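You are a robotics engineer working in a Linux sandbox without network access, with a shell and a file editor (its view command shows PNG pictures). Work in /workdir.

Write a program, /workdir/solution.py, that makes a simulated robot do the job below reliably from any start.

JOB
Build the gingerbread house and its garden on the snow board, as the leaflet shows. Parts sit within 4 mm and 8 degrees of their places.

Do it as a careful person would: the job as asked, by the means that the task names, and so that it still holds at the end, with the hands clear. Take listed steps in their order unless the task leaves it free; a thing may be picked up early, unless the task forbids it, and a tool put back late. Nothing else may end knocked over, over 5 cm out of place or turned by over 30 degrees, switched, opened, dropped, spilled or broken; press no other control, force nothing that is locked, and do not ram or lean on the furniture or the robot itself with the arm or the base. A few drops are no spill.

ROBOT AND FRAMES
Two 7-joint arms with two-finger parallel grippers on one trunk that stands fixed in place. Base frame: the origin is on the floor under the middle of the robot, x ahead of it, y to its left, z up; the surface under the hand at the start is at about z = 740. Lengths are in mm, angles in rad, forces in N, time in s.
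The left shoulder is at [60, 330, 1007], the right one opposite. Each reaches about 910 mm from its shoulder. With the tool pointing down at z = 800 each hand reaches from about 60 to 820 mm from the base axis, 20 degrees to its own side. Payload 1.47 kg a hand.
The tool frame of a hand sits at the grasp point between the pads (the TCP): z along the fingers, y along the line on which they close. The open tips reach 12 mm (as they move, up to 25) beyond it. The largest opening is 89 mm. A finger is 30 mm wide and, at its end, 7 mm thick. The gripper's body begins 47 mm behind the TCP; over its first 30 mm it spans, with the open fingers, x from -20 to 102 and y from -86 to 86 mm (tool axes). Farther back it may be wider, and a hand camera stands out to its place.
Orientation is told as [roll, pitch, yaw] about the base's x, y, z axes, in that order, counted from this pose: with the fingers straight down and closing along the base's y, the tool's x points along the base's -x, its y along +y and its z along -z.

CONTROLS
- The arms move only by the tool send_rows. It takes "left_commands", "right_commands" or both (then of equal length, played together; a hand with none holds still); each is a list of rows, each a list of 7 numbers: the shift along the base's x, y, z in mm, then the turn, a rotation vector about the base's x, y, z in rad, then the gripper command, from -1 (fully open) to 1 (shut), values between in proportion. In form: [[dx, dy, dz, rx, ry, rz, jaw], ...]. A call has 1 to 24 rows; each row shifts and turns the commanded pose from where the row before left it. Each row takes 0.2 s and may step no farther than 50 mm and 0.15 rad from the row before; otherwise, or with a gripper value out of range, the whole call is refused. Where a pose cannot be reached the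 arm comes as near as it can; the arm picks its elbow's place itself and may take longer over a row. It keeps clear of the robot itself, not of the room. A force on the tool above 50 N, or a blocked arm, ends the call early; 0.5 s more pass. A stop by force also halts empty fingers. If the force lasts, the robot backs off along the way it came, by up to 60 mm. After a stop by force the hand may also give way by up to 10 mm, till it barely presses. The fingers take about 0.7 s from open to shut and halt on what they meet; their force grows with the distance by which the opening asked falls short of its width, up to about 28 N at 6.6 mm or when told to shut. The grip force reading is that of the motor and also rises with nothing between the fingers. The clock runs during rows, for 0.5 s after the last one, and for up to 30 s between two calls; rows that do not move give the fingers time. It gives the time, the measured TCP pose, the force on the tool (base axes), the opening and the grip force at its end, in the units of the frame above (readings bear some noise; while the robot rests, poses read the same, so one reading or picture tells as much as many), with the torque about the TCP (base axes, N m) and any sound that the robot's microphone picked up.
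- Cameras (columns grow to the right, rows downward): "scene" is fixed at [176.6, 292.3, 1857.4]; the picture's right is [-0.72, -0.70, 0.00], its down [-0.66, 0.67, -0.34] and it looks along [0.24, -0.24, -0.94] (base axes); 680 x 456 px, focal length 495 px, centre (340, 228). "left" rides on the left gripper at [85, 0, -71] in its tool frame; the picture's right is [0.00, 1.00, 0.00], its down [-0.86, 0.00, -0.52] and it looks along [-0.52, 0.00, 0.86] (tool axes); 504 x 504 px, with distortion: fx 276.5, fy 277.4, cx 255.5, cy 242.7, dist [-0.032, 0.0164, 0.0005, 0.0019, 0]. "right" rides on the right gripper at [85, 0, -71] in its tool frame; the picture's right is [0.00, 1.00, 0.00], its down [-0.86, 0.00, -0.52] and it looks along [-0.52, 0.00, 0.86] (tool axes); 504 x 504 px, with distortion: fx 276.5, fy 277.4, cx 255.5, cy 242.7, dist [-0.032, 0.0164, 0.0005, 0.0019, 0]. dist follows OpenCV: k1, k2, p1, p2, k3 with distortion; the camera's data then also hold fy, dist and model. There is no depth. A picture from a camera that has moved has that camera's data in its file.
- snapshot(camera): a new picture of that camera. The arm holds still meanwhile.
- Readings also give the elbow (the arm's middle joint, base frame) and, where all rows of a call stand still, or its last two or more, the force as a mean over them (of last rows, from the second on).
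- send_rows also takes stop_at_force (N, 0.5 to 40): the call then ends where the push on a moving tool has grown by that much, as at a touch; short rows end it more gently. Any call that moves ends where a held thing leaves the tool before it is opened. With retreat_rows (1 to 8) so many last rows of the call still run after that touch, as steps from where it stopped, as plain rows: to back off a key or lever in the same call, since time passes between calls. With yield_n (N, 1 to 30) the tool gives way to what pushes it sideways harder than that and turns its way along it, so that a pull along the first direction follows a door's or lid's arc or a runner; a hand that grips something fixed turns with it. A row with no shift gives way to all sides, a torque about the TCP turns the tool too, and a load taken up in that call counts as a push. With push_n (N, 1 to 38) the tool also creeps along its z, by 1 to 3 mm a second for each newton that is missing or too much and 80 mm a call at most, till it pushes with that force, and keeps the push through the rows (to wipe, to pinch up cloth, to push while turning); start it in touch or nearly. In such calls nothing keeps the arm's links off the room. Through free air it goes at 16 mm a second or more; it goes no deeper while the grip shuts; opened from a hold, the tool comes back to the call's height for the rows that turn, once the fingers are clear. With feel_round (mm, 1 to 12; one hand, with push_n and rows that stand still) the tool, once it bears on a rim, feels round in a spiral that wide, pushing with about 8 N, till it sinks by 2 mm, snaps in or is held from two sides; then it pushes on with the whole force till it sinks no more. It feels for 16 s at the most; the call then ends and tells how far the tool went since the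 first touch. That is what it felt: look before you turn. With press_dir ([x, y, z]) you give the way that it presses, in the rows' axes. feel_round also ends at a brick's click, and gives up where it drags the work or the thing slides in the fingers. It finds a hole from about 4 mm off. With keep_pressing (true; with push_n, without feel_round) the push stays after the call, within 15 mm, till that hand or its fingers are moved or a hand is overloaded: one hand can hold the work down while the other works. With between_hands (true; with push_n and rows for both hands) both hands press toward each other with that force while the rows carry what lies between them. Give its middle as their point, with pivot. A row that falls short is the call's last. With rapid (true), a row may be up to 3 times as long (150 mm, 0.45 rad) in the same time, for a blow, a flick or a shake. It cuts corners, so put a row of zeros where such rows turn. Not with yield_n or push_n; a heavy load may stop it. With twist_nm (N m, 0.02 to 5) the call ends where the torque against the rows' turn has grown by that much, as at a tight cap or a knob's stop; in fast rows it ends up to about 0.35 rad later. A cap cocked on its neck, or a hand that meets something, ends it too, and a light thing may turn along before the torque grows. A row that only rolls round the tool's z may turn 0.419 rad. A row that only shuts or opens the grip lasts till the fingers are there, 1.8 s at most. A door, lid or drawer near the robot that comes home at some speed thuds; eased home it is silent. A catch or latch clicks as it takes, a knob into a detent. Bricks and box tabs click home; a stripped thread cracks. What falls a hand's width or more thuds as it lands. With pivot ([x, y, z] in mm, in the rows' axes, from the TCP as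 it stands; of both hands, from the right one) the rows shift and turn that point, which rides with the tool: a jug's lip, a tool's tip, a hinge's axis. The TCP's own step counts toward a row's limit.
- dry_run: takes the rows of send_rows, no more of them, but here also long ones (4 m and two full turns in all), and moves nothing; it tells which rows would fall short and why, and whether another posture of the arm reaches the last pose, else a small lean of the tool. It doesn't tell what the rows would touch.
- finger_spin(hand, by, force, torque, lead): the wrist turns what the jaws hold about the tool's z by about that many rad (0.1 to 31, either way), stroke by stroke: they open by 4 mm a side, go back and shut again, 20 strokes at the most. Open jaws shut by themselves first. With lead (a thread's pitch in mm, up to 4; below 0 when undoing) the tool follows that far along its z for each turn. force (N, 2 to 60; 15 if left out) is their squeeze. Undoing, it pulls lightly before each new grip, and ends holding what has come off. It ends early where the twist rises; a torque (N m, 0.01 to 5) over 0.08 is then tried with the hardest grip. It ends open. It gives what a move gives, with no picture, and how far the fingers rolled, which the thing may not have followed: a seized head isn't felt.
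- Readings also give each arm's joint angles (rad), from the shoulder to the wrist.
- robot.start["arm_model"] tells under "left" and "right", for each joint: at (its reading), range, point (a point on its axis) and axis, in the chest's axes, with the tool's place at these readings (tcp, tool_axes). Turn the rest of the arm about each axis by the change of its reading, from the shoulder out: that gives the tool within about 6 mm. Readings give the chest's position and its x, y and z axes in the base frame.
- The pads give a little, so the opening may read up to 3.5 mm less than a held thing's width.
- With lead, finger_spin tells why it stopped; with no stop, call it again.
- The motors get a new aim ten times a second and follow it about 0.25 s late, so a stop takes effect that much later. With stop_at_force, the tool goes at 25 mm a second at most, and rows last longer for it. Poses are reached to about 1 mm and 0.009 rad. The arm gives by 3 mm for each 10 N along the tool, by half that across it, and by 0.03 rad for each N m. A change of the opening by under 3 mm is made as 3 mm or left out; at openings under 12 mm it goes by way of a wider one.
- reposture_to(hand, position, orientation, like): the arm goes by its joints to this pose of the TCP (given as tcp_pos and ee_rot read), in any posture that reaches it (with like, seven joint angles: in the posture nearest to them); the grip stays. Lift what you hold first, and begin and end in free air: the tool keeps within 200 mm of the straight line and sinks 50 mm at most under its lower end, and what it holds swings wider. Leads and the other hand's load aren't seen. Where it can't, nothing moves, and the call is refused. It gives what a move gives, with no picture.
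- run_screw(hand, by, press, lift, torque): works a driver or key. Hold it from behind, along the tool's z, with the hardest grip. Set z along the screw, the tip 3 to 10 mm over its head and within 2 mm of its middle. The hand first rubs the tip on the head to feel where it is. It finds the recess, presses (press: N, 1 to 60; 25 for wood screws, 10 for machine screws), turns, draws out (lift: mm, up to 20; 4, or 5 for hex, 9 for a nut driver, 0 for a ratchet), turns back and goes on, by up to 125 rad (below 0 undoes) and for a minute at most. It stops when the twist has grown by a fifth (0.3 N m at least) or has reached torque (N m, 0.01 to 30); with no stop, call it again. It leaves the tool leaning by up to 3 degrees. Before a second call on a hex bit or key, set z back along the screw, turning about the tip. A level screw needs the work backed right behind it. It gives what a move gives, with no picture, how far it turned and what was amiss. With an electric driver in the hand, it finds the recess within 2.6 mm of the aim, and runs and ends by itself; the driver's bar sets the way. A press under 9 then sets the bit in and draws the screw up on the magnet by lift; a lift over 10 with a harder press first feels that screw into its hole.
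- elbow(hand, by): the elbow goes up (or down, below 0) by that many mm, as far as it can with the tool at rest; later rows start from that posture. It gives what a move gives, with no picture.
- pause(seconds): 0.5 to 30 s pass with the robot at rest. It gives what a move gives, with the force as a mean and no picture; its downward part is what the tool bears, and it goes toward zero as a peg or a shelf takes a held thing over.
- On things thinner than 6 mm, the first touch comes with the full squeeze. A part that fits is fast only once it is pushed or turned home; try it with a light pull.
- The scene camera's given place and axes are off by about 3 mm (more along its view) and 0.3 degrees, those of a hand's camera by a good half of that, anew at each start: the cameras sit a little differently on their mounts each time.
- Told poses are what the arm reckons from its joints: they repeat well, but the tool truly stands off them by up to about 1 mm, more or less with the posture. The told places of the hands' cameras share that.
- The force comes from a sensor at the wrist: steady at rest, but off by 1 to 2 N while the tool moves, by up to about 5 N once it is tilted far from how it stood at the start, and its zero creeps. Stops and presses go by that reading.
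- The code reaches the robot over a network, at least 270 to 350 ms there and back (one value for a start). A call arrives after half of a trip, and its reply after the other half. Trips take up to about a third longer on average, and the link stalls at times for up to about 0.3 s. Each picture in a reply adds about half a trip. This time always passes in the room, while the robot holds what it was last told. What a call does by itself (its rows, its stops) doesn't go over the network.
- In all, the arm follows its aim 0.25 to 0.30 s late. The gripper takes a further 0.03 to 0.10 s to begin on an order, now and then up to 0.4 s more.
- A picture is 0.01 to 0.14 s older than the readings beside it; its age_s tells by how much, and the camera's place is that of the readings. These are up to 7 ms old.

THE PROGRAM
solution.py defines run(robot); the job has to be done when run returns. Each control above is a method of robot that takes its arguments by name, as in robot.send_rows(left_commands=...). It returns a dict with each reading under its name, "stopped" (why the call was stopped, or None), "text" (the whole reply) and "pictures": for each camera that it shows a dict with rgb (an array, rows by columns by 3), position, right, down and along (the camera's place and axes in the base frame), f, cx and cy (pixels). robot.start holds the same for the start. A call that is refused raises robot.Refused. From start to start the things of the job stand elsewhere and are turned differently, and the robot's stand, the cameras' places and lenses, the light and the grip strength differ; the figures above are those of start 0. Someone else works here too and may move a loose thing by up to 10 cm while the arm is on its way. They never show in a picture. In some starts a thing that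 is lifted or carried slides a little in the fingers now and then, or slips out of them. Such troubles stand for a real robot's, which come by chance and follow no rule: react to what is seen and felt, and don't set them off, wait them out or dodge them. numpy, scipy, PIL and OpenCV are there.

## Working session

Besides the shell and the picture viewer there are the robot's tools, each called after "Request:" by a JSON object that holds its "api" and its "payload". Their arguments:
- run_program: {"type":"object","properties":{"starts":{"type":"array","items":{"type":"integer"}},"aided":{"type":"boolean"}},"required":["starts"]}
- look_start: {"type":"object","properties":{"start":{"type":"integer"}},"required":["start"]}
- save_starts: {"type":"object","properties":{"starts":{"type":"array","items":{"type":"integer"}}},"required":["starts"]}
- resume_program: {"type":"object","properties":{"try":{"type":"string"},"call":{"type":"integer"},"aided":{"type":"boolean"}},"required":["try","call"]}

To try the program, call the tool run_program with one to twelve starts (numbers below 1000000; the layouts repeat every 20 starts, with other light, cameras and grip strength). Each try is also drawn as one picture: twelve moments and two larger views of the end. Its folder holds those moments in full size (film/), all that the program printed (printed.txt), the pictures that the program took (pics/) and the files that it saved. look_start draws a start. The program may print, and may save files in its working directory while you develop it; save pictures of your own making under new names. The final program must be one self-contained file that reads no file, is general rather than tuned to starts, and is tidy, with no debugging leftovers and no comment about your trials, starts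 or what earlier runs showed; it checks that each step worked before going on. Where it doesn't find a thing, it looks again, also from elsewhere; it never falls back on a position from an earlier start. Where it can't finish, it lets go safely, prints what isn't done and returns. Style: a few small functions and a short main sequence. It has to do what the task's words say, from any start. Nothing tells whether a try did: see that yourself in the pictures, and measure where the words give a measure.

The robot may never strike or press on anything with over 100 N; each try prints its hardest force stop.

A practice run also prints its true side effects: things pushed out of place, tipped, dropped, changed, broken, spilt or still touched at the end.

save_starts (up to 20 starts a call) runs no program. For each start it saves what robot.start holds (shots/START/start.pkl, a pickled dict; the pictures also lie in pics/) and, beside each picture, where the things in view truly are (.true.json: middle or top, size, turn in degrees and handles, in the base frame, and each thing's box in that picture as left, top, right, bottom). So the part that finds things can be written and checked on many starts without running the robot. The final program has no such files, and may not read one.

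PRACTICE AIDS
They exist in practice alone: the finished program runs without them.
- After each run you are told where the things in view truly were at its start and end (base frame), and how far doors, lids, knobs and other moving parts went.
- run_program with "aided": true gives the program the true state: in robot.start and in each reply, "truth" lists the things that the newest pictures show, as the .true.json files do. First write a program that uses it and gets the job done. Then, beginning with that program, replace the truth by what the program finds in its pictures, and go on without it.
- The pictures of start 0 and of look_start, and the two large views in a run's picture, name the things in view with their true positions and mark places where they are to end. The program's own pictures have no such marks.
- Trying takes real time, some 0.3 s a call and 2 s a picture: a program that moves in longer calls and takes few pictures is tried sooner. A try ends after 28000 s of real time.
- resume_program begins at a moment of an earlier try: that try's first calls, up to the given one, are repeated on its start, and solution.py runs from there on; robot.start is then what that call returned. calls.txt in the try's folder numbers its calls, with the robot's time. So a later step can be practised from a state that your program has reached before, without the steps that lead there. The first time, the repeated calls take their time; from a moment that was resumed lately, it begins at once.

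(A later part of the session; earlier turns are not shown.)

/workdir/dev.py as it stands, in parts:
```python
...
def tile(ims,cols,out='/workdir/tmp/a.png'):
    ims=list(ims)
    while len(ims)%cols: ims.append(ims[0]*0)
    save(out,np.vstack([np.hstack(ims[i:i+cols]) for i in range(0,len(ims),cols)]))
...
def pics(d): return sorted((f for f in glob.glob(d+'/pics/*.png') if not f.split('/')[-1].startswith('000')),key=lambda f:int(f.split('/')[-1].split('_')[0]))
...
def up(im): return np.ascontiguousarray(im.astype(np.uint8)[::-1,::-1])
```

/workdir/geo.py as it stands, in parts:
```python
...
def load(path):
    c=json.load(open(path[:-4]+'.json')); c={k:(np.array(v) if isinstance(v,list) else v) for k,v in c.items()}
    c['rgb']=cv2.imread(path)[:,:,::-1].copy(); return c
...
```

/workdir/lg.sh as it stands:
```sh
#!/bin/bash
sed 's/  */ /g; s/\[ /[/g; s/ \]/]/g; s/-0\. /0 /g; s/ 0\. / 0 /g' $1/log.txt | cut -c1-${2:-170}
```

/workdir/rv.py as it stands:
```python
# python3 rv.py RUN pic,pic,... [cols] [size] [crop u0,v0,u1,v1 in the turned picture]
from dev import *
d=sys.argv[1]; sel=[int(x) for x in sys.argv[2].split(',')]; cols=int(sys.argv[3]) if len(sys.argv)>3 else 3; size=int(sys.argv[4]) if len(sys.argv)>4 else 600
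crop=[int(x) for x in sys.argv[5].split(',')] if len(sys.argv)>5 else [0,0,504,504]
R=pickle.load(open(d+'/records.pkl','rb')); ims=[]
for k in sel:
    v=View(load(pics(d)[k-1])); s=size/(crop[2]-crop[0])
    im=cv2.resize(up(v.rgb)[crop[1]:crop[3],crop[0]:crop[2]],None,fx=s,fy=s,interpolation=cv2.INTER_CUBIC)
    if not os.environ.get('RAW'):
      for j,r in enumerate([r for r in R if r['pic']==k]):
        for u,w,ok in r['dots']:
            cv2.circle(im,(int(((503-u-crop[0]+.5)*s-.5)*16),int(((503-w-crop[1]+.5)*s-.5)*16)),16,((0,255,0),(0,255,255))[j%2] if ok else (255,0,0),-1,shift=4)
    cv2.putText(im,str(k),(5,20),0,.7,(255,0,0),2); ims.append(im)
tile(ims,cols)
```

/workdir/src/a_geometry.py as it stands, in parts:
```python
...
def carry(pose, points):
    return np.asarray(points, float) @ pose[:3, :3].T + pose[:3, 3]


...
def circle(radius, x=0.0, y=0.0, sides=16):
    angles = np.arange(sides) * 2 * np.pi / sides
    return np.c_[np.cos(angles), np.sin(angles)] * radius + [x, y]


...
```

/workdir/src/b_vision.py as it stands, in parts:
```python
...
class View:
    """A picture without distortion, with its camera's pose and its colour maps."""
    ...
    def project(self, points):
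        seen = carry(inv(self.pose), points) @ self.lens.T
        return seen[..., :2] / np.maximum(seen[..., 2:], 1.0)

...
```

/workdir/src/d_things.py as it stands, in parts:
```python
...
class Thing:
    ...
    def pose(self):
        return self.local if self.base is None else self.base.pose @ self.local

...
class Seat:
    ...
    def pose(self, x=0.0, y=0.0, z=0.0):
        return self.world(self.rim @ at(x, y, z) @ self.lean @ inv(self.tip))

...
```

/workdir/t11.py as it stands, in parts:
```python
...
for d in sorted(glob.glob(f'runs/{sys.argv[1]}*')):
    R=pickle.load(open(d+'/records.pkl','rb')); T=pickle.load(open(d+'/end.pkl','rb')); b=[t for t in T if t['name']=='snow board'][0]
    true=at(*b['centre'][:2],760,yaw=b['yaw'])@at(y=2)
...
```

```bash
cd /workdir && ./lg.sh runs/018_start117 150 | grep -v " find \|fit snow\|rack\|grip 0\|grip 1\|END\|slide\|upright" | awk '/== back/,/== lower/' | head -150
```

```text
[23.1 c14 p2] == back gable
[23.1 c14 p2] plan back gable: left cost 0.19 grip [0. 0 129. 0 0. 180.] goal [0. 68. -12. 0 0. 180.]
[39.0 c19 p3] fit back gable d [-0.2 -0.1 0.1 -0.1 -0.1 -0.2] share 0.71 n 280 true: [-1.1 -2. 0.8] yaw -0 tilt 0/0
[60.4 c31 p4] hand back gable pinch 28.1 width 6.4 true: [-0.6 0.5 0.4] yaw 0 tilt 3/3
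[70.5 c36 p5] gauge [0.4 -8.8 -2.2] F [0.2 0.6 1.3] true: [0.1 0 0.9] yaw 0 tilt 3/3
[75.3 c38 p5] dip [0. 0.] at [0.1 -0.3 -0.1] F [0.2 0.4 0.5]
[79.2 c40 p5] dip [0. 1.] at [-0.1 1. -0.7] F [0.1 0 0.3]
[83.3 c42 p5] dip [0. -1.5] at [-0.4 -1.3 -0.2] F [0.2 -0.4 0.]
[88.2 c44 p5] dip [0. 2.5] at [-0.2 2.3 -5.4] F [0.4 -0.2 -0.4]
[96.0 c47 p5] push [-1.3 -1.2 0.7 0.1 0.4 0.1] F [0.1 0.3 0.5]
[101.8 c52 p6] fit back gable d [0.7 1. -0.1 0.4 -0.6 0.1] share 0.93 n 283 true: [-2.1 -1.3 -1.2] yaw 0 tilt 0/1
[101.8 c52 p6] == front gable
[101.8 c52 p6] plan front gable: left cost 0.08 grip [0. 0 129. 0 0. 0.] goal [0. -22. -12. 0 0. 0.]
[115.0 c58 p7] fit front gable d [0. 0.1 0 -0.2 0 0.] share 0.43 n 299 true: [1.3 -6.9 0.2] yaw 0 tilt 6/0
[119.2 c60 p7] FAIL transfer the fingers met something on the way down 0.1 19.8
[119.2 c60 p7] FAIL the fingers met something on the way down true: [1.3 -6.9 0.2] yaw 0 tilt 6/0
[124.1 c62 p7] == front gable
[124.1 c62 p7] plan front gable: left cost 0.08 grip [0. 0 129. 0 0. 180.] goal [0. -22. -12. 0 0. 180.]
[135.2 c68 p8] fit front gable d [0.3 0.3 0 -0.1 0.1 0.2] share 0.37 n 292 true: [-1.3 -8.7 0.6] yaw 0 tilt 6/0
[139.2 c70 p8] FAIL transfer the fingers met something on the way down 0.0 19.8
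[139.2 c70 p8] FAIL the fingers met something on the way down true: [-1.3 -8.7 0.6] yaw 0 tilt 6/0
[144.2 c72 p8] == right wall
[144.2 c72 p8] FAIL no grip reaches both its place and its goal true: [-0.9 -1.8 0.8] yaw 0 tilt 0/0
[149.3 c74 p8] == right wall
[149.3 c74 p8] FAIL no grip reaches both its place and its goal true: [-0.9 -1.8 0.8] yaw 0 tilt 0/0
[149.3 c74 p8] == left wall
[149.3 c74 p8] plan left wall: left cost 0.31 grip [0. 0 63. 0 0. 0.] goal [-43. 23. 0 0. 0 90.]
[161.6 c80 p9] fit left wall d [-0.6 -0.2 -0.1 0 -0.1 0.1] share 0.69 n 234 true: [2.3 -0.3 0.6] yaw 0 tilt 0/0
[165.7 c82 p9] FAIL transfer the fingers met something on the way down 0.0 19.8
[165.7 c82 p9] FAIL the fingers met something on the way down true: [2.9 -0.1 0.6] yaw -0 tilt 0/0
[170.7 c84 p9] == left wall
[170.7 c84 p9] plan left wall: left cost 0.31 grip [0. 0 63. 0 0. 180.] goal [-43. 23. 0 0. 0 -90.]
[182.6 c90 p10] fit left wall d [-0.3 -0.2 0 -0.1 0 0.1] share 0.67 n 201 true: [0.1 -2.3 0.1] yaw 0 tilt 0/0
[202.9 c101 p11] hand left wall pinch 27.0 width 6.4 true: [1.4 0.7 -0.5] yaw -0 tilt 0/0
[213.7 c107 p12] touch [0. 0.] at [0.6 -0.3 0.] F [0. -0.1 -0.3] true: [1.2 0.5 12.3] yaw 0 tilt 1/0
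[219.5 c108 p12] push [0.4 -0.2 29. 0 -0.1 0.2] F [0.3 -0.5 -0.7]
[223.7 c109 p12] push [-0.7 -0.7 1.4 -0.1 0.3 0.1] F [-1.2 -0.6 1.1]
[229.7 c114 p13] fit left wall d [-0.1 0.7 1.3 -0.1 0.7 0.4] share 0.91 n 117 true: [-3.4 -0.2 0.4] yaw 0 tilt 0/0
[229.7 c114 p13] == door
[229.7 c114 p13] plan door: left cost 1.07 grip [0 -17.5 46.6 0 -25. 90.] goal [0. -35. -12. 0 0. 0.]
[243.4 c120 p14] fit door d [0. 0.2 0 -0.1 0 0.] share 0.71 n 75 true: [-0.5 0.6 0.6] yaw 0 tilt 0/0
[264.8 c131 p15] hand door pinch 11.5 width 31.7 true: [1.2 -1.1 0.9] yaw 0 tilt 10/11
[274.9 c136 p16] gauge [-0.1 -8.5 0.3] F [0.2 0 0.] true: [0.2 -0.9 0.6] yaw 0 tilt 10/11
[274.9 c136 p16] fit door d [0. -1.8 0.1 -0.7 0.4 -0.1] share 0.31 n 52 true: [0.1 -0.9 0.9] yaw 0 tilt 10/11
[279.9 c138 p16] dip [0. 0.] at [-0.1 -0.7 -0.2] F [0.4 -0.1 0.1]
[284.1 c140 p16] dip [0. 1.] at [0.1 0.9 -0.5] F [0.6 0 -0.2]
[288.3 c142 p16] dip [0. -2.] at [-0.1 -2.7 -0.6] F [0.3 0 1.]
[293.2 c144 p16] dip [0. 2.] at [-0.7 2.5 -4.6] F [0.3 -0.3 -0.3]
[299.9 c147 p16] push [-1.9 2.3 0.3 0 0 0.] F [0.8 0 0.7]
[305.9 c152 p17] fit door d [0.2 0.7 -1.5 -1.3 0.3 -0.4] share 0.97 n 74 true: [-0.7 2.4 0.9] yaw 0 tilt 0/0
[305.9 c152 p17] == roof panel
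[305.9 c152 p17] plan roof panel: right cost 0.74 grip [0. 4.5 33.8 0 0. 0.] goal [-33.6 23. 88.9 45. 0 -90.]
[321.0 c159 p18] fit roof panel d [-1.9 -2. 0.2 0 0.1 -0.] share 0.90 n 305 true: [-1. 0.2 -0.1] yaw -0 tilt 0/0
[346.4 c172 p19] hand roof panel pinch 4.6 width 17.3 true: [0.8 -1.1 1.2] yaw 0 tilt 45/45
[346.4 c172 p19] hold roof panel d [-0.1 -0.7 0.2 -2. 0.2 -0.3] share 0.92
[352.3 c176 p20] hold roof panel d [-0.2 0.1 0 0.4 0.3 0.1] share 0.91
[357.7 c178 p20] touch [0. 0.] at [-0.2 -0.2 -1.5] F [0.3 0 -0.3] true: [0.5 -0.8 13.8] yaw 1 tilt 47/45
[364.8 c180 p20] push [0.3 -0.4 -2.7 -0.2 -0.4 -0.] F [0.7 0.2 -0.3]
[371.1 c185 p21] fit roof panel d [-0.2 0.4 -0.4 -0.1 0 -1.1] share 0.15 n 253 true: [0.8 -13.7 -4.1] yaw -8 tilt 46/45
[371.1 c185 p21] == roof panel
[371.1 c185 p21] plan roof panel: left cost 0.38 grip [0. 4.5 33.8 0 0. 0.] goal [33.6 23. 88.9 45. 0 90.]
[388.8 c193 p22] fit roof panel d [3.6 0.4 -0.5 0 0.1 -0.1] share 0.82 n 305 true: [3.4 2.7 -0.1] yaw -0 tilt 0/0
[402.7 c202 p22] grip 2.2 width 15.4 force 0.1
[402.7 c202 p22] FAIL transfer the fingers missed it 0.1 15.4
[402.7 c202 p22] FAIL the fingers missed it true: [-0.3 2.3 0.4] yaw -0 tilt 0/0
[407.7 c204 p22] == roof panel
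[407.7 c204 p22] plan roof panel: left cost 0.56 grip [0. 4.5 33.8 0 0. 180.] goal [33.6 23. 88.9 45. 0 90.]
[420.6 c210 p23] fit roof panel d [-0.9 1. 0.1 0 0 -0.4] share 0.14 n 310 true: [-52.8 -26.8 0.3] yaw 1 tilt 0/0
[420.6 c210 p23] plan roof panel: left cost 0.56 grip [0. 4.5 33.8 0 0. 180.] goal [33.6 23. 88.9 45. 0 90.]
[428.5 c215 p24] fit roof panel d [0.1 0 0.1 0 0 0.] share 0.86 n 309 true: [-2.2 -0.6 0.5] yaw 1 tilt 0/0
[438.4 c220 p24] STOP send_rows stopped in row 1 (left hand): the held thing left the tool; the commanded pose is now the measured one
[443.6 c224 p24] grip 2.2 width 16.6 force 4.8
[454.7 c230 p25] hand roof panel pinch 4.7 width 16.6 true: [-2.5 -1.2 1.5] yaw 0 tilt 45/45
[454.7 c230 p25] hold roof panel d [-2.6 -0.2 -2. -0.4 -0.4 0.1] share 0.83
[460.4 c234 p26] hold roof panel d [0.1 0.1 -0.2 0.3 0 0.] share 0.85
[465.8 c236 p26] touch [0. 0.] at [-0.2 -0.5 -1.3] F [0.8 -0.1 -1.2] true: [0.1 0.1 16.8] yaw 1 tilt 45/45
[468.6 c237 p26] push [-0.1 -0.3 8.1 0.2 -0.2 -0.3] F [0.5 0.5 -0.1]
[470.2 c238 p26] push [-0.3 -0.5 7.9 0.1 -0.1 -0.3] F [0.6 0.5 0.]
[473.6 c241 p27] hold roof panel d [0.6 0.1 0.3 0.2 -3.1 0.] share 0.82
[479.4 c243 p27] touch [0.5 -0.5] at [0.9 -0.5 -0.9] F [0.6 -0.2 -1.3] true: [-1.2 -0.4 15.4] yaw -3 tilt 45/45
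[481.2 c244 p27] push [0.5 -0.2 10.1 0.1 -0.1 0.1] F [0.8 0.2 -0.2]
[483.2 c245 p27] push [0.6 0 9.5 0.1 -0.1 0.1] F [0.7 0.1 -0.1]
[486.4 c248 p28] hold roof panel d [-0.3 -0.2 0.1 -0.5 -0.5 0.1] share 0.82
[491.8 c250 p28] touch [-1. 1.5] at [-0.9 2.5 -1.2] F [1.1 -0.6 -1.1] true: [1.8 -2.8 15.4] yaw -0 tilt 45/45
[493.7 c251 p28] push [-1.2 2. 10.2 -0.2 0.2 0.1] F [0.9 0.3 -0.7]
[496.9 c254 p29] hold roof panel d [-0.2 0.2 0.2 0.5 0 0.1] share 0.82
[502.4 c256 p29] touch [-1.5 -2.] at [-1. -1.2 -1.4] F [1. -0.6 -1.] true: [1.3 3. 16.1] yaw 1 tilt 45/45
[504.8 c257 p29] push [-1.2 -1.7 9.2 -0.2 -0.2 -0.1] F [1.5 -0.5 -1.]
[506.5 c258 p29] push [-1.6 -1.7 9.4 -0.2 -0.2 -0.1] F [1.2 -0.2 -0.7]
[509.7 c261 p30] hold roof panel d [0.4 0 0.1 0 -1.1 0.2] share 0.82
[515.3 c263 p30] touch [2.5 1.] at [2.9 -0.3 -0.3] F [1.2 -0.4 -1.2] true: [-4. -1.3 14.2] yaw -1 tilt 45/45
[517.1 c264 p30] push [3.2 0.8 10. 0.1 -0.2 0.3] F [0.8 0.3 -0.4]
[518.5 c265 p30] push [3.2 0.5 9.9 0.1 -0.1 0.4] F [0.9 0.3 -0.5]
[521.8 c268 p31] hold roof panel d [0.3 -0.1 0.1 -0.3 -0.5 0.2] share 0.84
[527.3 c270 p31] touch [2. -2.5] at [2.9 -2. -1.1] F [1.4 -0.4 -1.] true: [1. 2.3 14.5] yaw 0 tilt 45/45
[528.7 c271 p31] push [2.2 -2. 10.2 -0.1 0.1 -0.3] F [0.8 0.3 0.]
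[532.0 c274 p32] hold roof panel d [0 0.1 -0.2 0.3 -0.3 0.] share 0.85
[537.6 c276 p32] touch [-3. 0.5] at [-2.8 0.3 -0.3] F [1.2 -0.3 -1.2] true: [5.6 -3.1 13.6] yaw 0 tilt 45/45
[539.0 c277 p32] push [-2.2 0.4 10.4 -0.3 0.1 0.2] F [1.2 0 -0.9]
[540.5 c278 p32] push [-2.6 0.5 9.8 -0.3 0 0.1] F [1. -0.1 -1.3]
[543.6 c281 p33] hold roof panel d [-0.2 0.1 -0.7 0.2 -0.7 0.2] share 0.83
[549.0 c283 p33] touch [0.5 3.5] at [0.2 4. -1.1] F [0.5 -0.3 -0.9] true: [-2.1 -3.5 14.4] yaw 0 tilt 45/45
[550.6 c284 p33] push [-0.3 4.4 10.1 -0.1 0 -0.] F [0.7 0.1 -0.9]
[554.7 c287 p34] hold roof panel d [0.2 -0.1 0.4 -0.2 -0.1 0.1] share 0.85
[560.6 c289 p34] touch [-0.5 -3.5] at [-0.2 -3.2 -0.8] F [1.2 -0.3 -1.] true: [1.3 6.3 15.6] yaw 0 tilt 45/45
[562.4 c290 p34] push [-0.4 -3.2 10.2 -0.3 -0.1 0.] F [0.9 -0.1 -0.1]
[564.3 c291 p34] push [-0.7 -2.7 9.3 -0.3 -0.1 0.] F [0.7 -0.4 -0.8]
[567.0 c292 p34] FAIL transfer it does not go in 4.0 16.6
[587.0 c300 p34] FAIL it does not go in true: [-238.2 -76.2 128.2] yaw -53 tilt 45/0
[592.0 c302 p34] == candy stick
[592.0 c302 p34] plan candy stick: left cost 0.31 grip [0. 0 21.7 0 0. 180.] goal [0. 23. 131. 0 0. -90.]
[603.0 c308 p35] fit candy stick d [-2.1 4.3 0.1 0 0 0.1] share 0.80 n 294 true: -
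[620.9 c318 p36] hand candy stick pinch 11.2 width 11.5 true: -
[629.9 c324 p37] touch [0. 0.] at [-0.1 -0.2 7.5] F [1.1 -0.6 -0.7] true: -
[631.5 c325 p37] push [0. 0.2 6.6 0 0.1 -0.] F [0.9 -0.1 -0.3]
[638.1 c330 p38] touch [0.5 -0.5] at [0.1 0 6.6] F [0.8 -0.6 -0.5] true: -
[639.7 c331 p38] push [0.3 0.3 5.7 0 0.1 -0.] F [0.9 -0.3 0.]
[647.0 c336 p39] touch [-1. 1.5] at [-1.1 1.8 4.3] F [1. -0.2 -0.6] true: -
[648.6 c337 p39] push [-1.2 1.6 3. 0 0.1 -0.] F [0.7 -0.1 -0.5]
[651.1 c338 p39] push [-1.2 1.9 -3.6 0 0.5 -0.3] F [0.9 0.2 1.]
[657.1 c343 p40] fit candy stick d [0.4 -0.2 0 0.2 -0.1 -2.] share 0.27 n 225 true: -
[657.1 c343 p40] == lower tree
```

```bash
cd /workdir && ls runs/018_start101 runs/018_start101/pics | head -30; python3 rv.py runs/018_start101 48,49,50,52,53,47 3 600
```

```text
runs/018_start101:
calls.txt
end.pkl
film
film.png
log.txt
pics
printed.txt
records.pkl
solution.py

runs/018_start101/pics:
000_left.json
000_left.png
000_right.json
000_right.png
000_scene.json
000_scene.png
012_right.json
012_right.png
021_left.json
021_left.png
028_left.json
028_left.png
041_left.json
041_left.png
047_left.json
047_left.png
068_left.json
068_left.png
```

View /workdir/tmp/a.png

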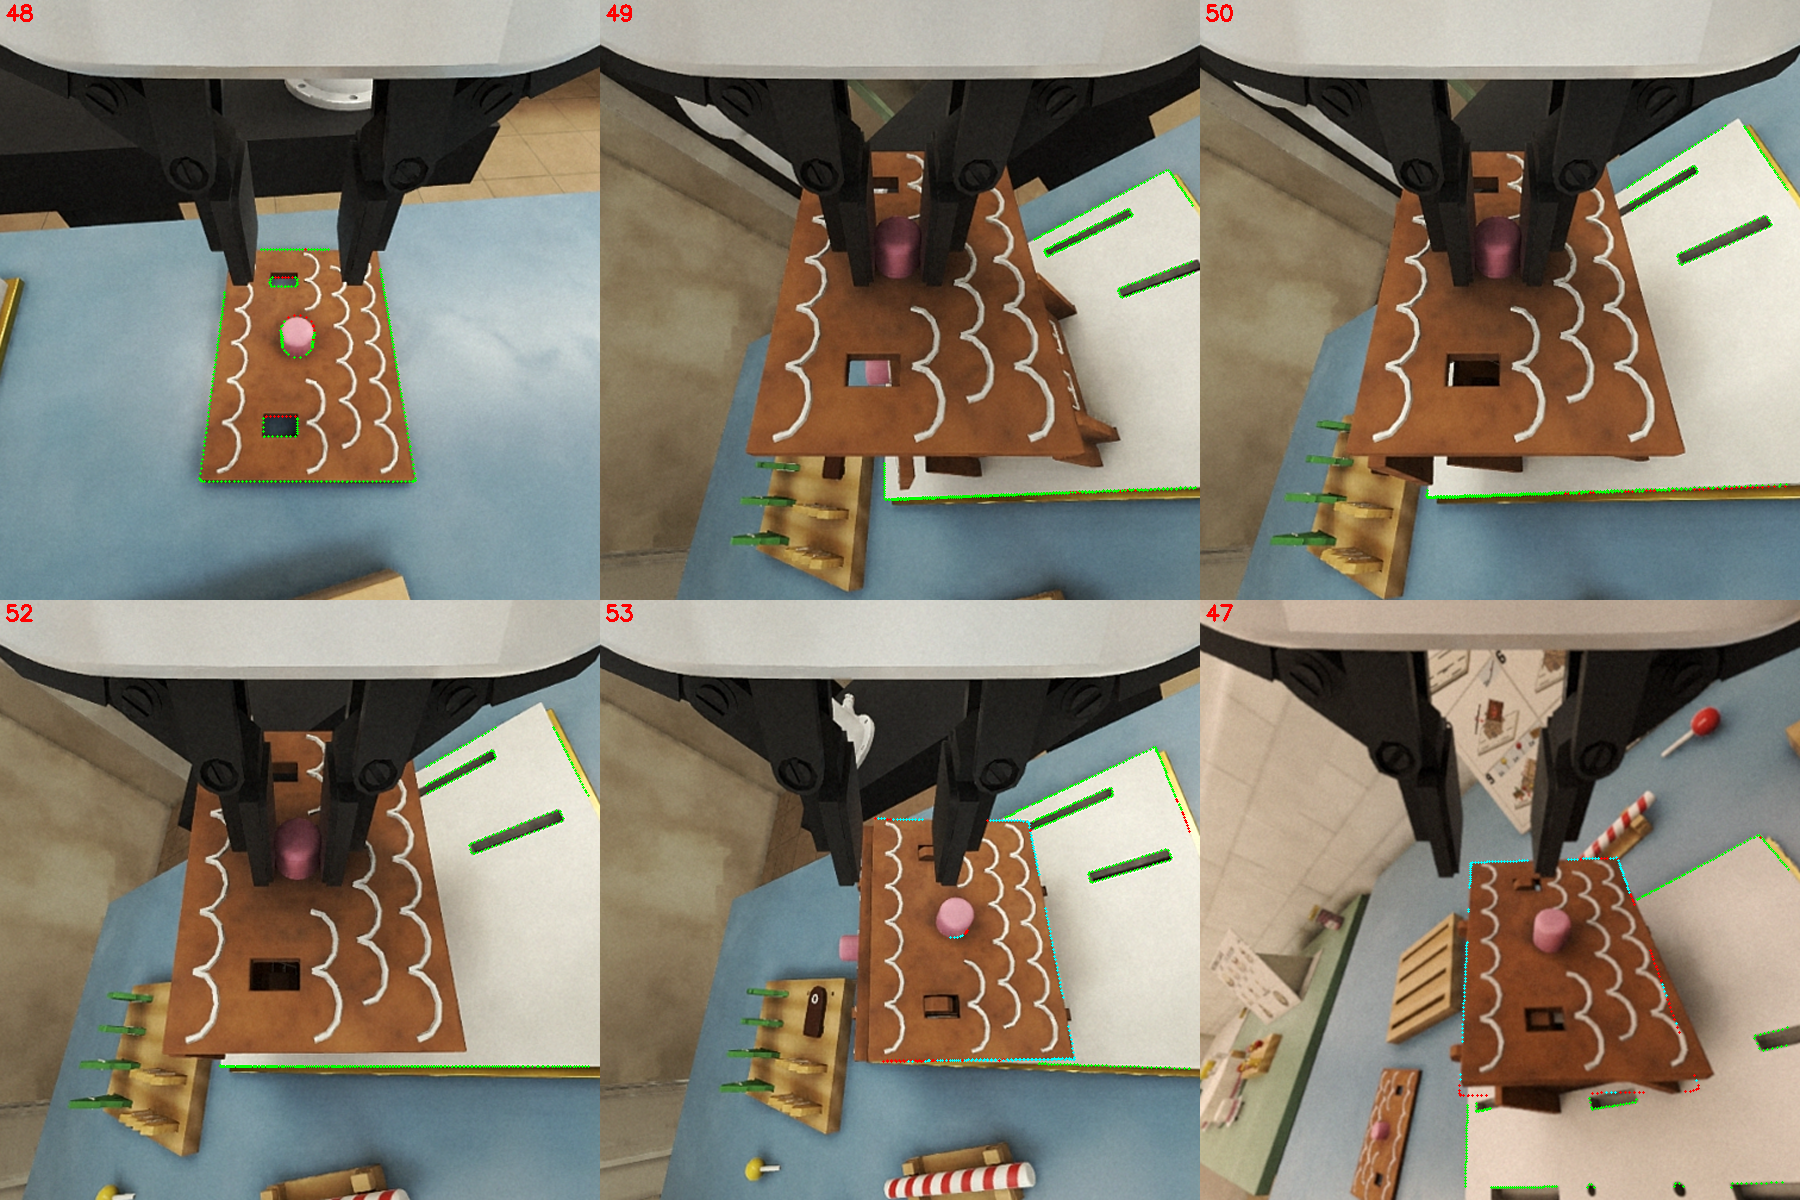

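```bash
cd /workdir
cat > t12.py <<'E'
from dev import *
ims=[]
for d in sorted(glob.glob('runs/018*')):
    R=pickle.load(open(d+'/records.pkl','rb')); P=pics(d); n=0
    for r in R:
        if 'lolli' in r['name'] and r['prior'][2,3]>795 and r['prior'][2,3]<815:
            n+=1
            if d.endswith(('100','117')) and n%3!=1: continue
            v=View(load(P[r['pic']-1])); v.pose=r['view']
            u,w=v.project(carry(r['prior'],[[0,0,-44]]))[0].round().astype(int)
            im=v.rgb[w-20:w+30,u-25:u+25]; g=np.percentile(im,90); im=(im/g*220).clip(0,255)
            im=cv2.resize(up(im),None,fx=7,fy=7,interpolation=cv2.INTER_NEAREST)
            cv2.putText(im,d[-3:]+' '+str(r['pic'])+' '+str(int(g)),(5,20),0,.6,(255,0,0),2); cv2.circle(im,(int(24.5*7),int(29.5*7)),2,(0,255,0),-1); ims.append(im)
tile(ims,5); print(len(ims))
E
python3 t12.py
```

```text
14
```

View /workdir/tmp/a.png

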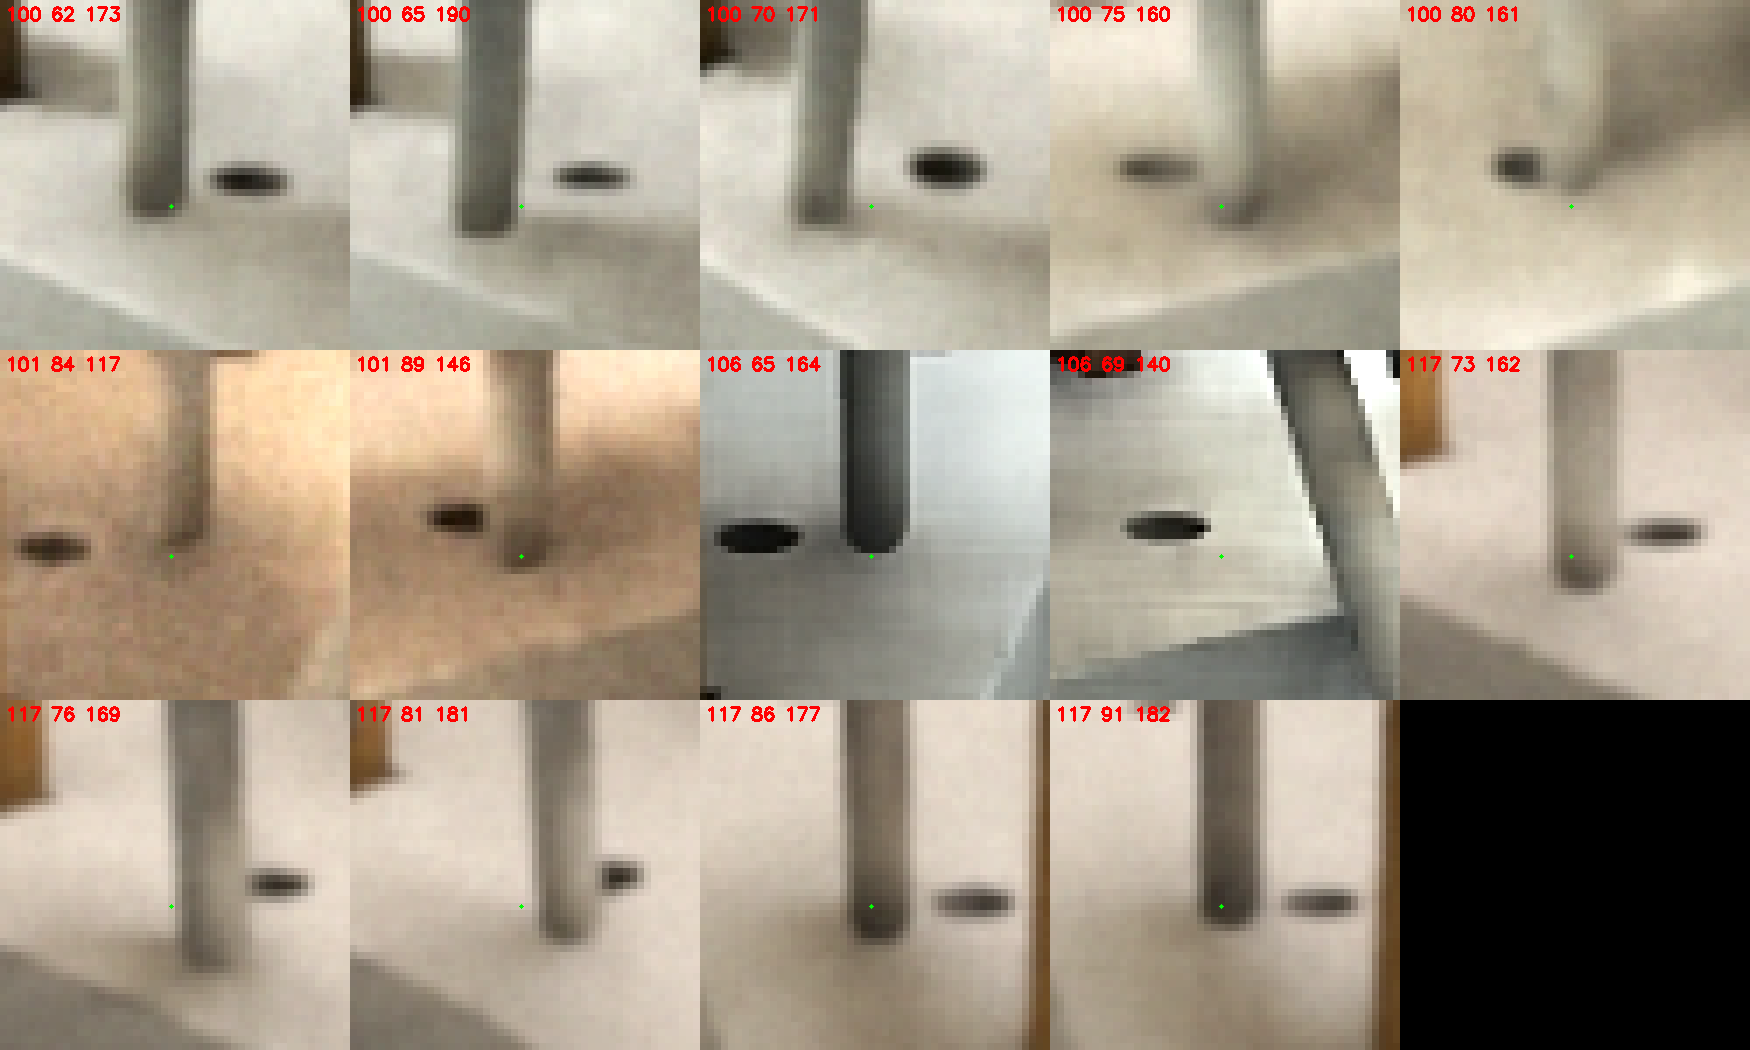

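```bash
cd /workdir && cat > t13.py <<'E'
from dev import *
# hole residual: dark blob centroid against the board fit
for d in sorted(glob.glob('runs/018*')):
    R=pickle.load(open(d+'/records.pkl','rb')); P=pics(d)
    for i,r in enumerate(R):
        if 'lolli' in r['name'] and r['prior'][2,3]>795 and r['prior'][2,3]<815:
            b=R[i-1]; v=View(load(P[r['pic']-1])); v.pose=r['view']
            h=carry(b['pose'],[[-27 if 'red' in r['name'] else 27,-80,0]]); u,w=v.project(h)[0]
            g=v.rgb.mean(2); U,W=int(round(u)),int(round(w)); c=g[W-4:W+5,U-7:U+8]; bg=np.percentile(c,75); m=np.clip(bg-c-0.15*bg,0,None)
            yy,xx=np.mgrid[W-4:W+5,U-7:U+8]; ray=h[0]-v.pose[:3,3]
            print(d[-3:],r['pic'],'du %.2f dv %.2f'%((m*xx).sum()/m.sum()-u,(m*yy).sum()/m.sum()-w),'el %.0f'%np.degrees(np.arcsin(-ray[2]/np.linalg.norm(ray))),'dist %.0f'%np.linalg.norm(ray), 'sx %.2f'%np.sqrt((m*(xx-u)**2).sum()/m.sum()))
E
python3 t13.py; grep -h "grip\|lolli" runs/013*/log.txt | grep -A2 "lolli" | cut -c1-140 | head -30; ls runs
```

```text
100 62 du -0.74 dv 0.12 el 21 dist 142 sx 2.60
100 63 du 0.44 dv 0.38 el 19 dist 143 sx 2.46
100 64 du 0.01 dv 0.52 el 19 dist 142 sx 2.54
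100 65 du 0.58 dv 0.65 el 19 dist 143 sx 2.56
100 68 du 0.12 dv 0.04 el 29 dist 148 sx 2.40
100 69 du -0.06 dv 0.34 el 29 dist 148 sx 2.48
100 70 du -0.38 dv 0.26 el 30 dist 148 sx 2.51
100 71 du -0.30 dv 0.19 el 29 dist 146 sx 2.51
100 74 du -0.21 dv -0.26 el 22 dist 146 sx 3.68
100 75 du 2.60 dv 0.30 el 21 dist 147 sx 3.82
100 76 du 2.49 dv 0.23 el 21 dist 147 sx 3.52
100 77 du 2.67 dv 0.20 el 22 dist 145 sx 3.61
100 80 du 0.81 dv 0.11 el 30 dist 153 sx 3.56
100 81 du 1.16 dv -0.06 el 29 dist 152 sx 3.56
101 84 du 1.25 dv -0.20 el 22 dist 142 sx 2.76
101 89 du 0.33 dv 0.26 el 22 dist 146 sx 3.41
106 65 du 0.21 dv 0.36 el 22 dist 144 sx 2.97
106 69 du -0.30 dv 0.81 el 18 dist 144 sx 3.02
117 73 du -0.29 dv -0.38 el 21 dist 144 sx 4.16
117 74 du -0.46 dv -0.36 el 21 dist 143 sx 3.62
117 75 du 0.52 dv 0.00 el 21 dist 143 sx 3.95
117 76 du 0.16 dv -0.20 el 21 dist 141 sx 3.78
117 79 du -0.36 dv -0.37 el 28 dist 149 sx 3.45
117 80 du -0.67 dv -0.72 el 28 dist 150 sx 3.73
117 81 du 1.46 dv -0.77 el 27 dist 149 sx 4.61
117 82 du -1.11 dv -0.42 el 27 dist 147 sx 4.49
117 85 du -0.35 dv -0.37 el 22 dist 142 sx 2.47
117 86 du -0.08 dv -0.28 el 23 dist 140 sx 2.72
117 87 du 0.91 dv -0.39 el 23 dist 140 sx 3.40
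117 88 du 3.01 dv -0.52 el 22 dist 140 sx 4.81
117 91 du -0.37 dv -0.73 el 22 dist 141 sx 2.56
[  17.1 c12 p2]    find red lollipop [ 331.83  -82.9   750.97   -0.01   78.   -102.15] score 0.93 share 0.94
[  17.1 c12 p2]    find red lollipop [ 331.89  -85.25  750.88   -0.01   78.01 -102.06] score 0.94 share 0.92
[  17.1 c12 p2]    find yellow lollipop [310.46 188.77 751.05   0.    78.   -35.2 ] score 0.86 share 0.83
[  17.1 c12 p2]    find yellow lollipop [ 311.87  184.42  750.95    0.     78.   -129.52] score 0.90 share 0.95
[  17.1 c12 p2]   plan back gable: left cost 0.09 grip [  0.     0.   128.98   0.     0.   180.  ] goal [  0.  68. -13.   0.   0.   0.]
[  39.0 c21 p3]    gripped width 6.5 force 24.5 F [-0.6, 0.2, 0.0]
--
[ 430.9 c276 p52] [('snow board', [483.0, 38.0, 750.0], -90.0, 0), ('gable wall', [554.0, 39.0, 815.0], -90.0, 0), ('gable wall', [464.0, 38
[ 434.8 c279 p52] [('snow board', [483.0, 38.0, 750.0], -90.0, 0), ('gable wall', [554.0, 39.0, 815.0], -90.0, 0), ('gable wall', [464.0, 38
[ 434.8 c279 p52]   plan lower tree: right cost 0.34 grip [  0.     0.    57.98   0.     0.   180.  ] goal [-113.  -22.  -13.    0.    0.  1
[ 453.5 c290 p53]    gripped width 6.0 force 24.5 F [0.3, -0.1, 0.0]
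[ 506.3 c333 p63] [('snow board', [483.0, 39.0, 750.0], -90.0, 0), ('gable wall', [554.0, 39.0, 815.0], -90.0, 0), ('gable wall', [464.0, 38
[ 511.0 c336 p63]   plan lower tree: right cost 0.16 grip [  0.     0.    57.98   0.     0.   180.  ] goal [113. -22. -13.   0.   0.   0.]
[ 529.1 c346 p64]    gripped width 6.0 force 24.2 F [-0.6, -0.2, 0.3]
--
[ 646.8 c420 p78] [('snow board', [483.0, 39.0, 750.0], -90.0, 0), ('gable wall', [554.0, 39.0, 815.0], -90.0, 0), ('gable wall', [464.0, 38
[ 650.6 c423 p78]   plan upper tree: right cost 0.42 grip [  0.     0.    70.98   0.     0.   180.  ] goal [113. -22.   0.   0.   0.  90.]
[ 665.1 c432 p79]    gripped width 5.5 force 24.1 F [0.0, -0.1, 0.1]
--
[ 787.8 c511 p94] == red lollipop
[ 787.8 c511 p94]   plan red lollipop: left cost 0.90 grip [-18.87   0.     8.21   0.   -39.     0.  ] goal [-27. -80.  31.   0.   0. 135.]
[ 807.0 c518 p95]    fit red lollipop d [-0.17 -1.72 -1.04 -0.58 -0.    0.12] share 0.86 n 118
[ 815.1 c523 p95]    gripped width 21.5 force 6.8 F [0.2, 0.3, -0.4]
[ 827.2 c528 p96]    fit red lollipop d [ 0.11  0.    0.67  0.04 -0.03 -0.01] share 0.26 n 110
[ 830.7 c531 p97]    fit red lollipop d [ 0.01  0.01  0.35 -0.06 -0.15  0.02] share 0.20 n 107
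[ 840.0 c538 p98]    fit red lollipop d [-0.39 -0.05 -0.24  0.09  0.01 -0.14] share 0.36 n 69
[ 840.0 c538 p98] == yellow lollipop
[ 840.0 c538 p98]   plan yellow lollipop: left cost 1.26 grip [-20.09   0.     4.46   0.    50.   180.  ] goal [ 27. -80.  31.   0.   0. 165
[ 850.7 c542 p99]    fit yellow lollipop d [-0.42 -1.2  -2.25  0.4  -0.01 -0.09] share 0.64 n 84
[ 858.6 c547 p99]    gripped width 21.5 force 6.2 F [0.0, 0.6, -0.1]
002_start1
003_start0
004_start0
005_start0
006_start0
007_start0
008_start0
009_start0
010_start0
010_start5
011_start0
012_start100
012_start101
012_start102
012_start103
012_start104
012_start105
012_start106
012_start107
012_start108
012_start109
013_start105
014_start104
014_start105
014_start108
015_start100
015_start101
015_start102
015_start103
015_start106
015_start109
015_start111
015_start114
015_start117
015_start118
016_start117
017_start100
017_start101
017_start106
017_start117
018_start100
018_start101
018_start106
018_start117
```

```bash
cd /workdir && cat > t14.py <<'E'
from dev import *
ims=[]
for d in sorted(glob.glob('runs/018*')):
    R=pickle.load(open(d+'/records.pkl','rb')); P=pics(d); n=0
    for r in R:
        if 'lolli' in r['name'] and r['prior'][2,3]<760:
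            v=View(load(P[r['pic']-1])); v.pose=r['view']
            u,w=v.project(carry(r['pose'],[[0,0,-38]]))[0].round().astype(int)
            im=v.rgb[w-18:w+18,u-18:u+18]
            im=cv2.resize(up(im),None,fx=10,fy=10,interpolation=cv2.INTER_CUBIC)
            for a,b,ok in r['dots']: cv2.circle(im,(int((u+17-a+.5)*10),int((w+17-b+.5)*10)),2,(0,255,0) if ok else (255,0,0),-1)
            cv2.putText(im,d[-3:]+' '+str(r['pic']),(5,20),0,.6,(255,0,0),2); ims.append(im)
tile(ims[:15],5); print(len(ims))
E
python3 t14.py
```

```text
15
```

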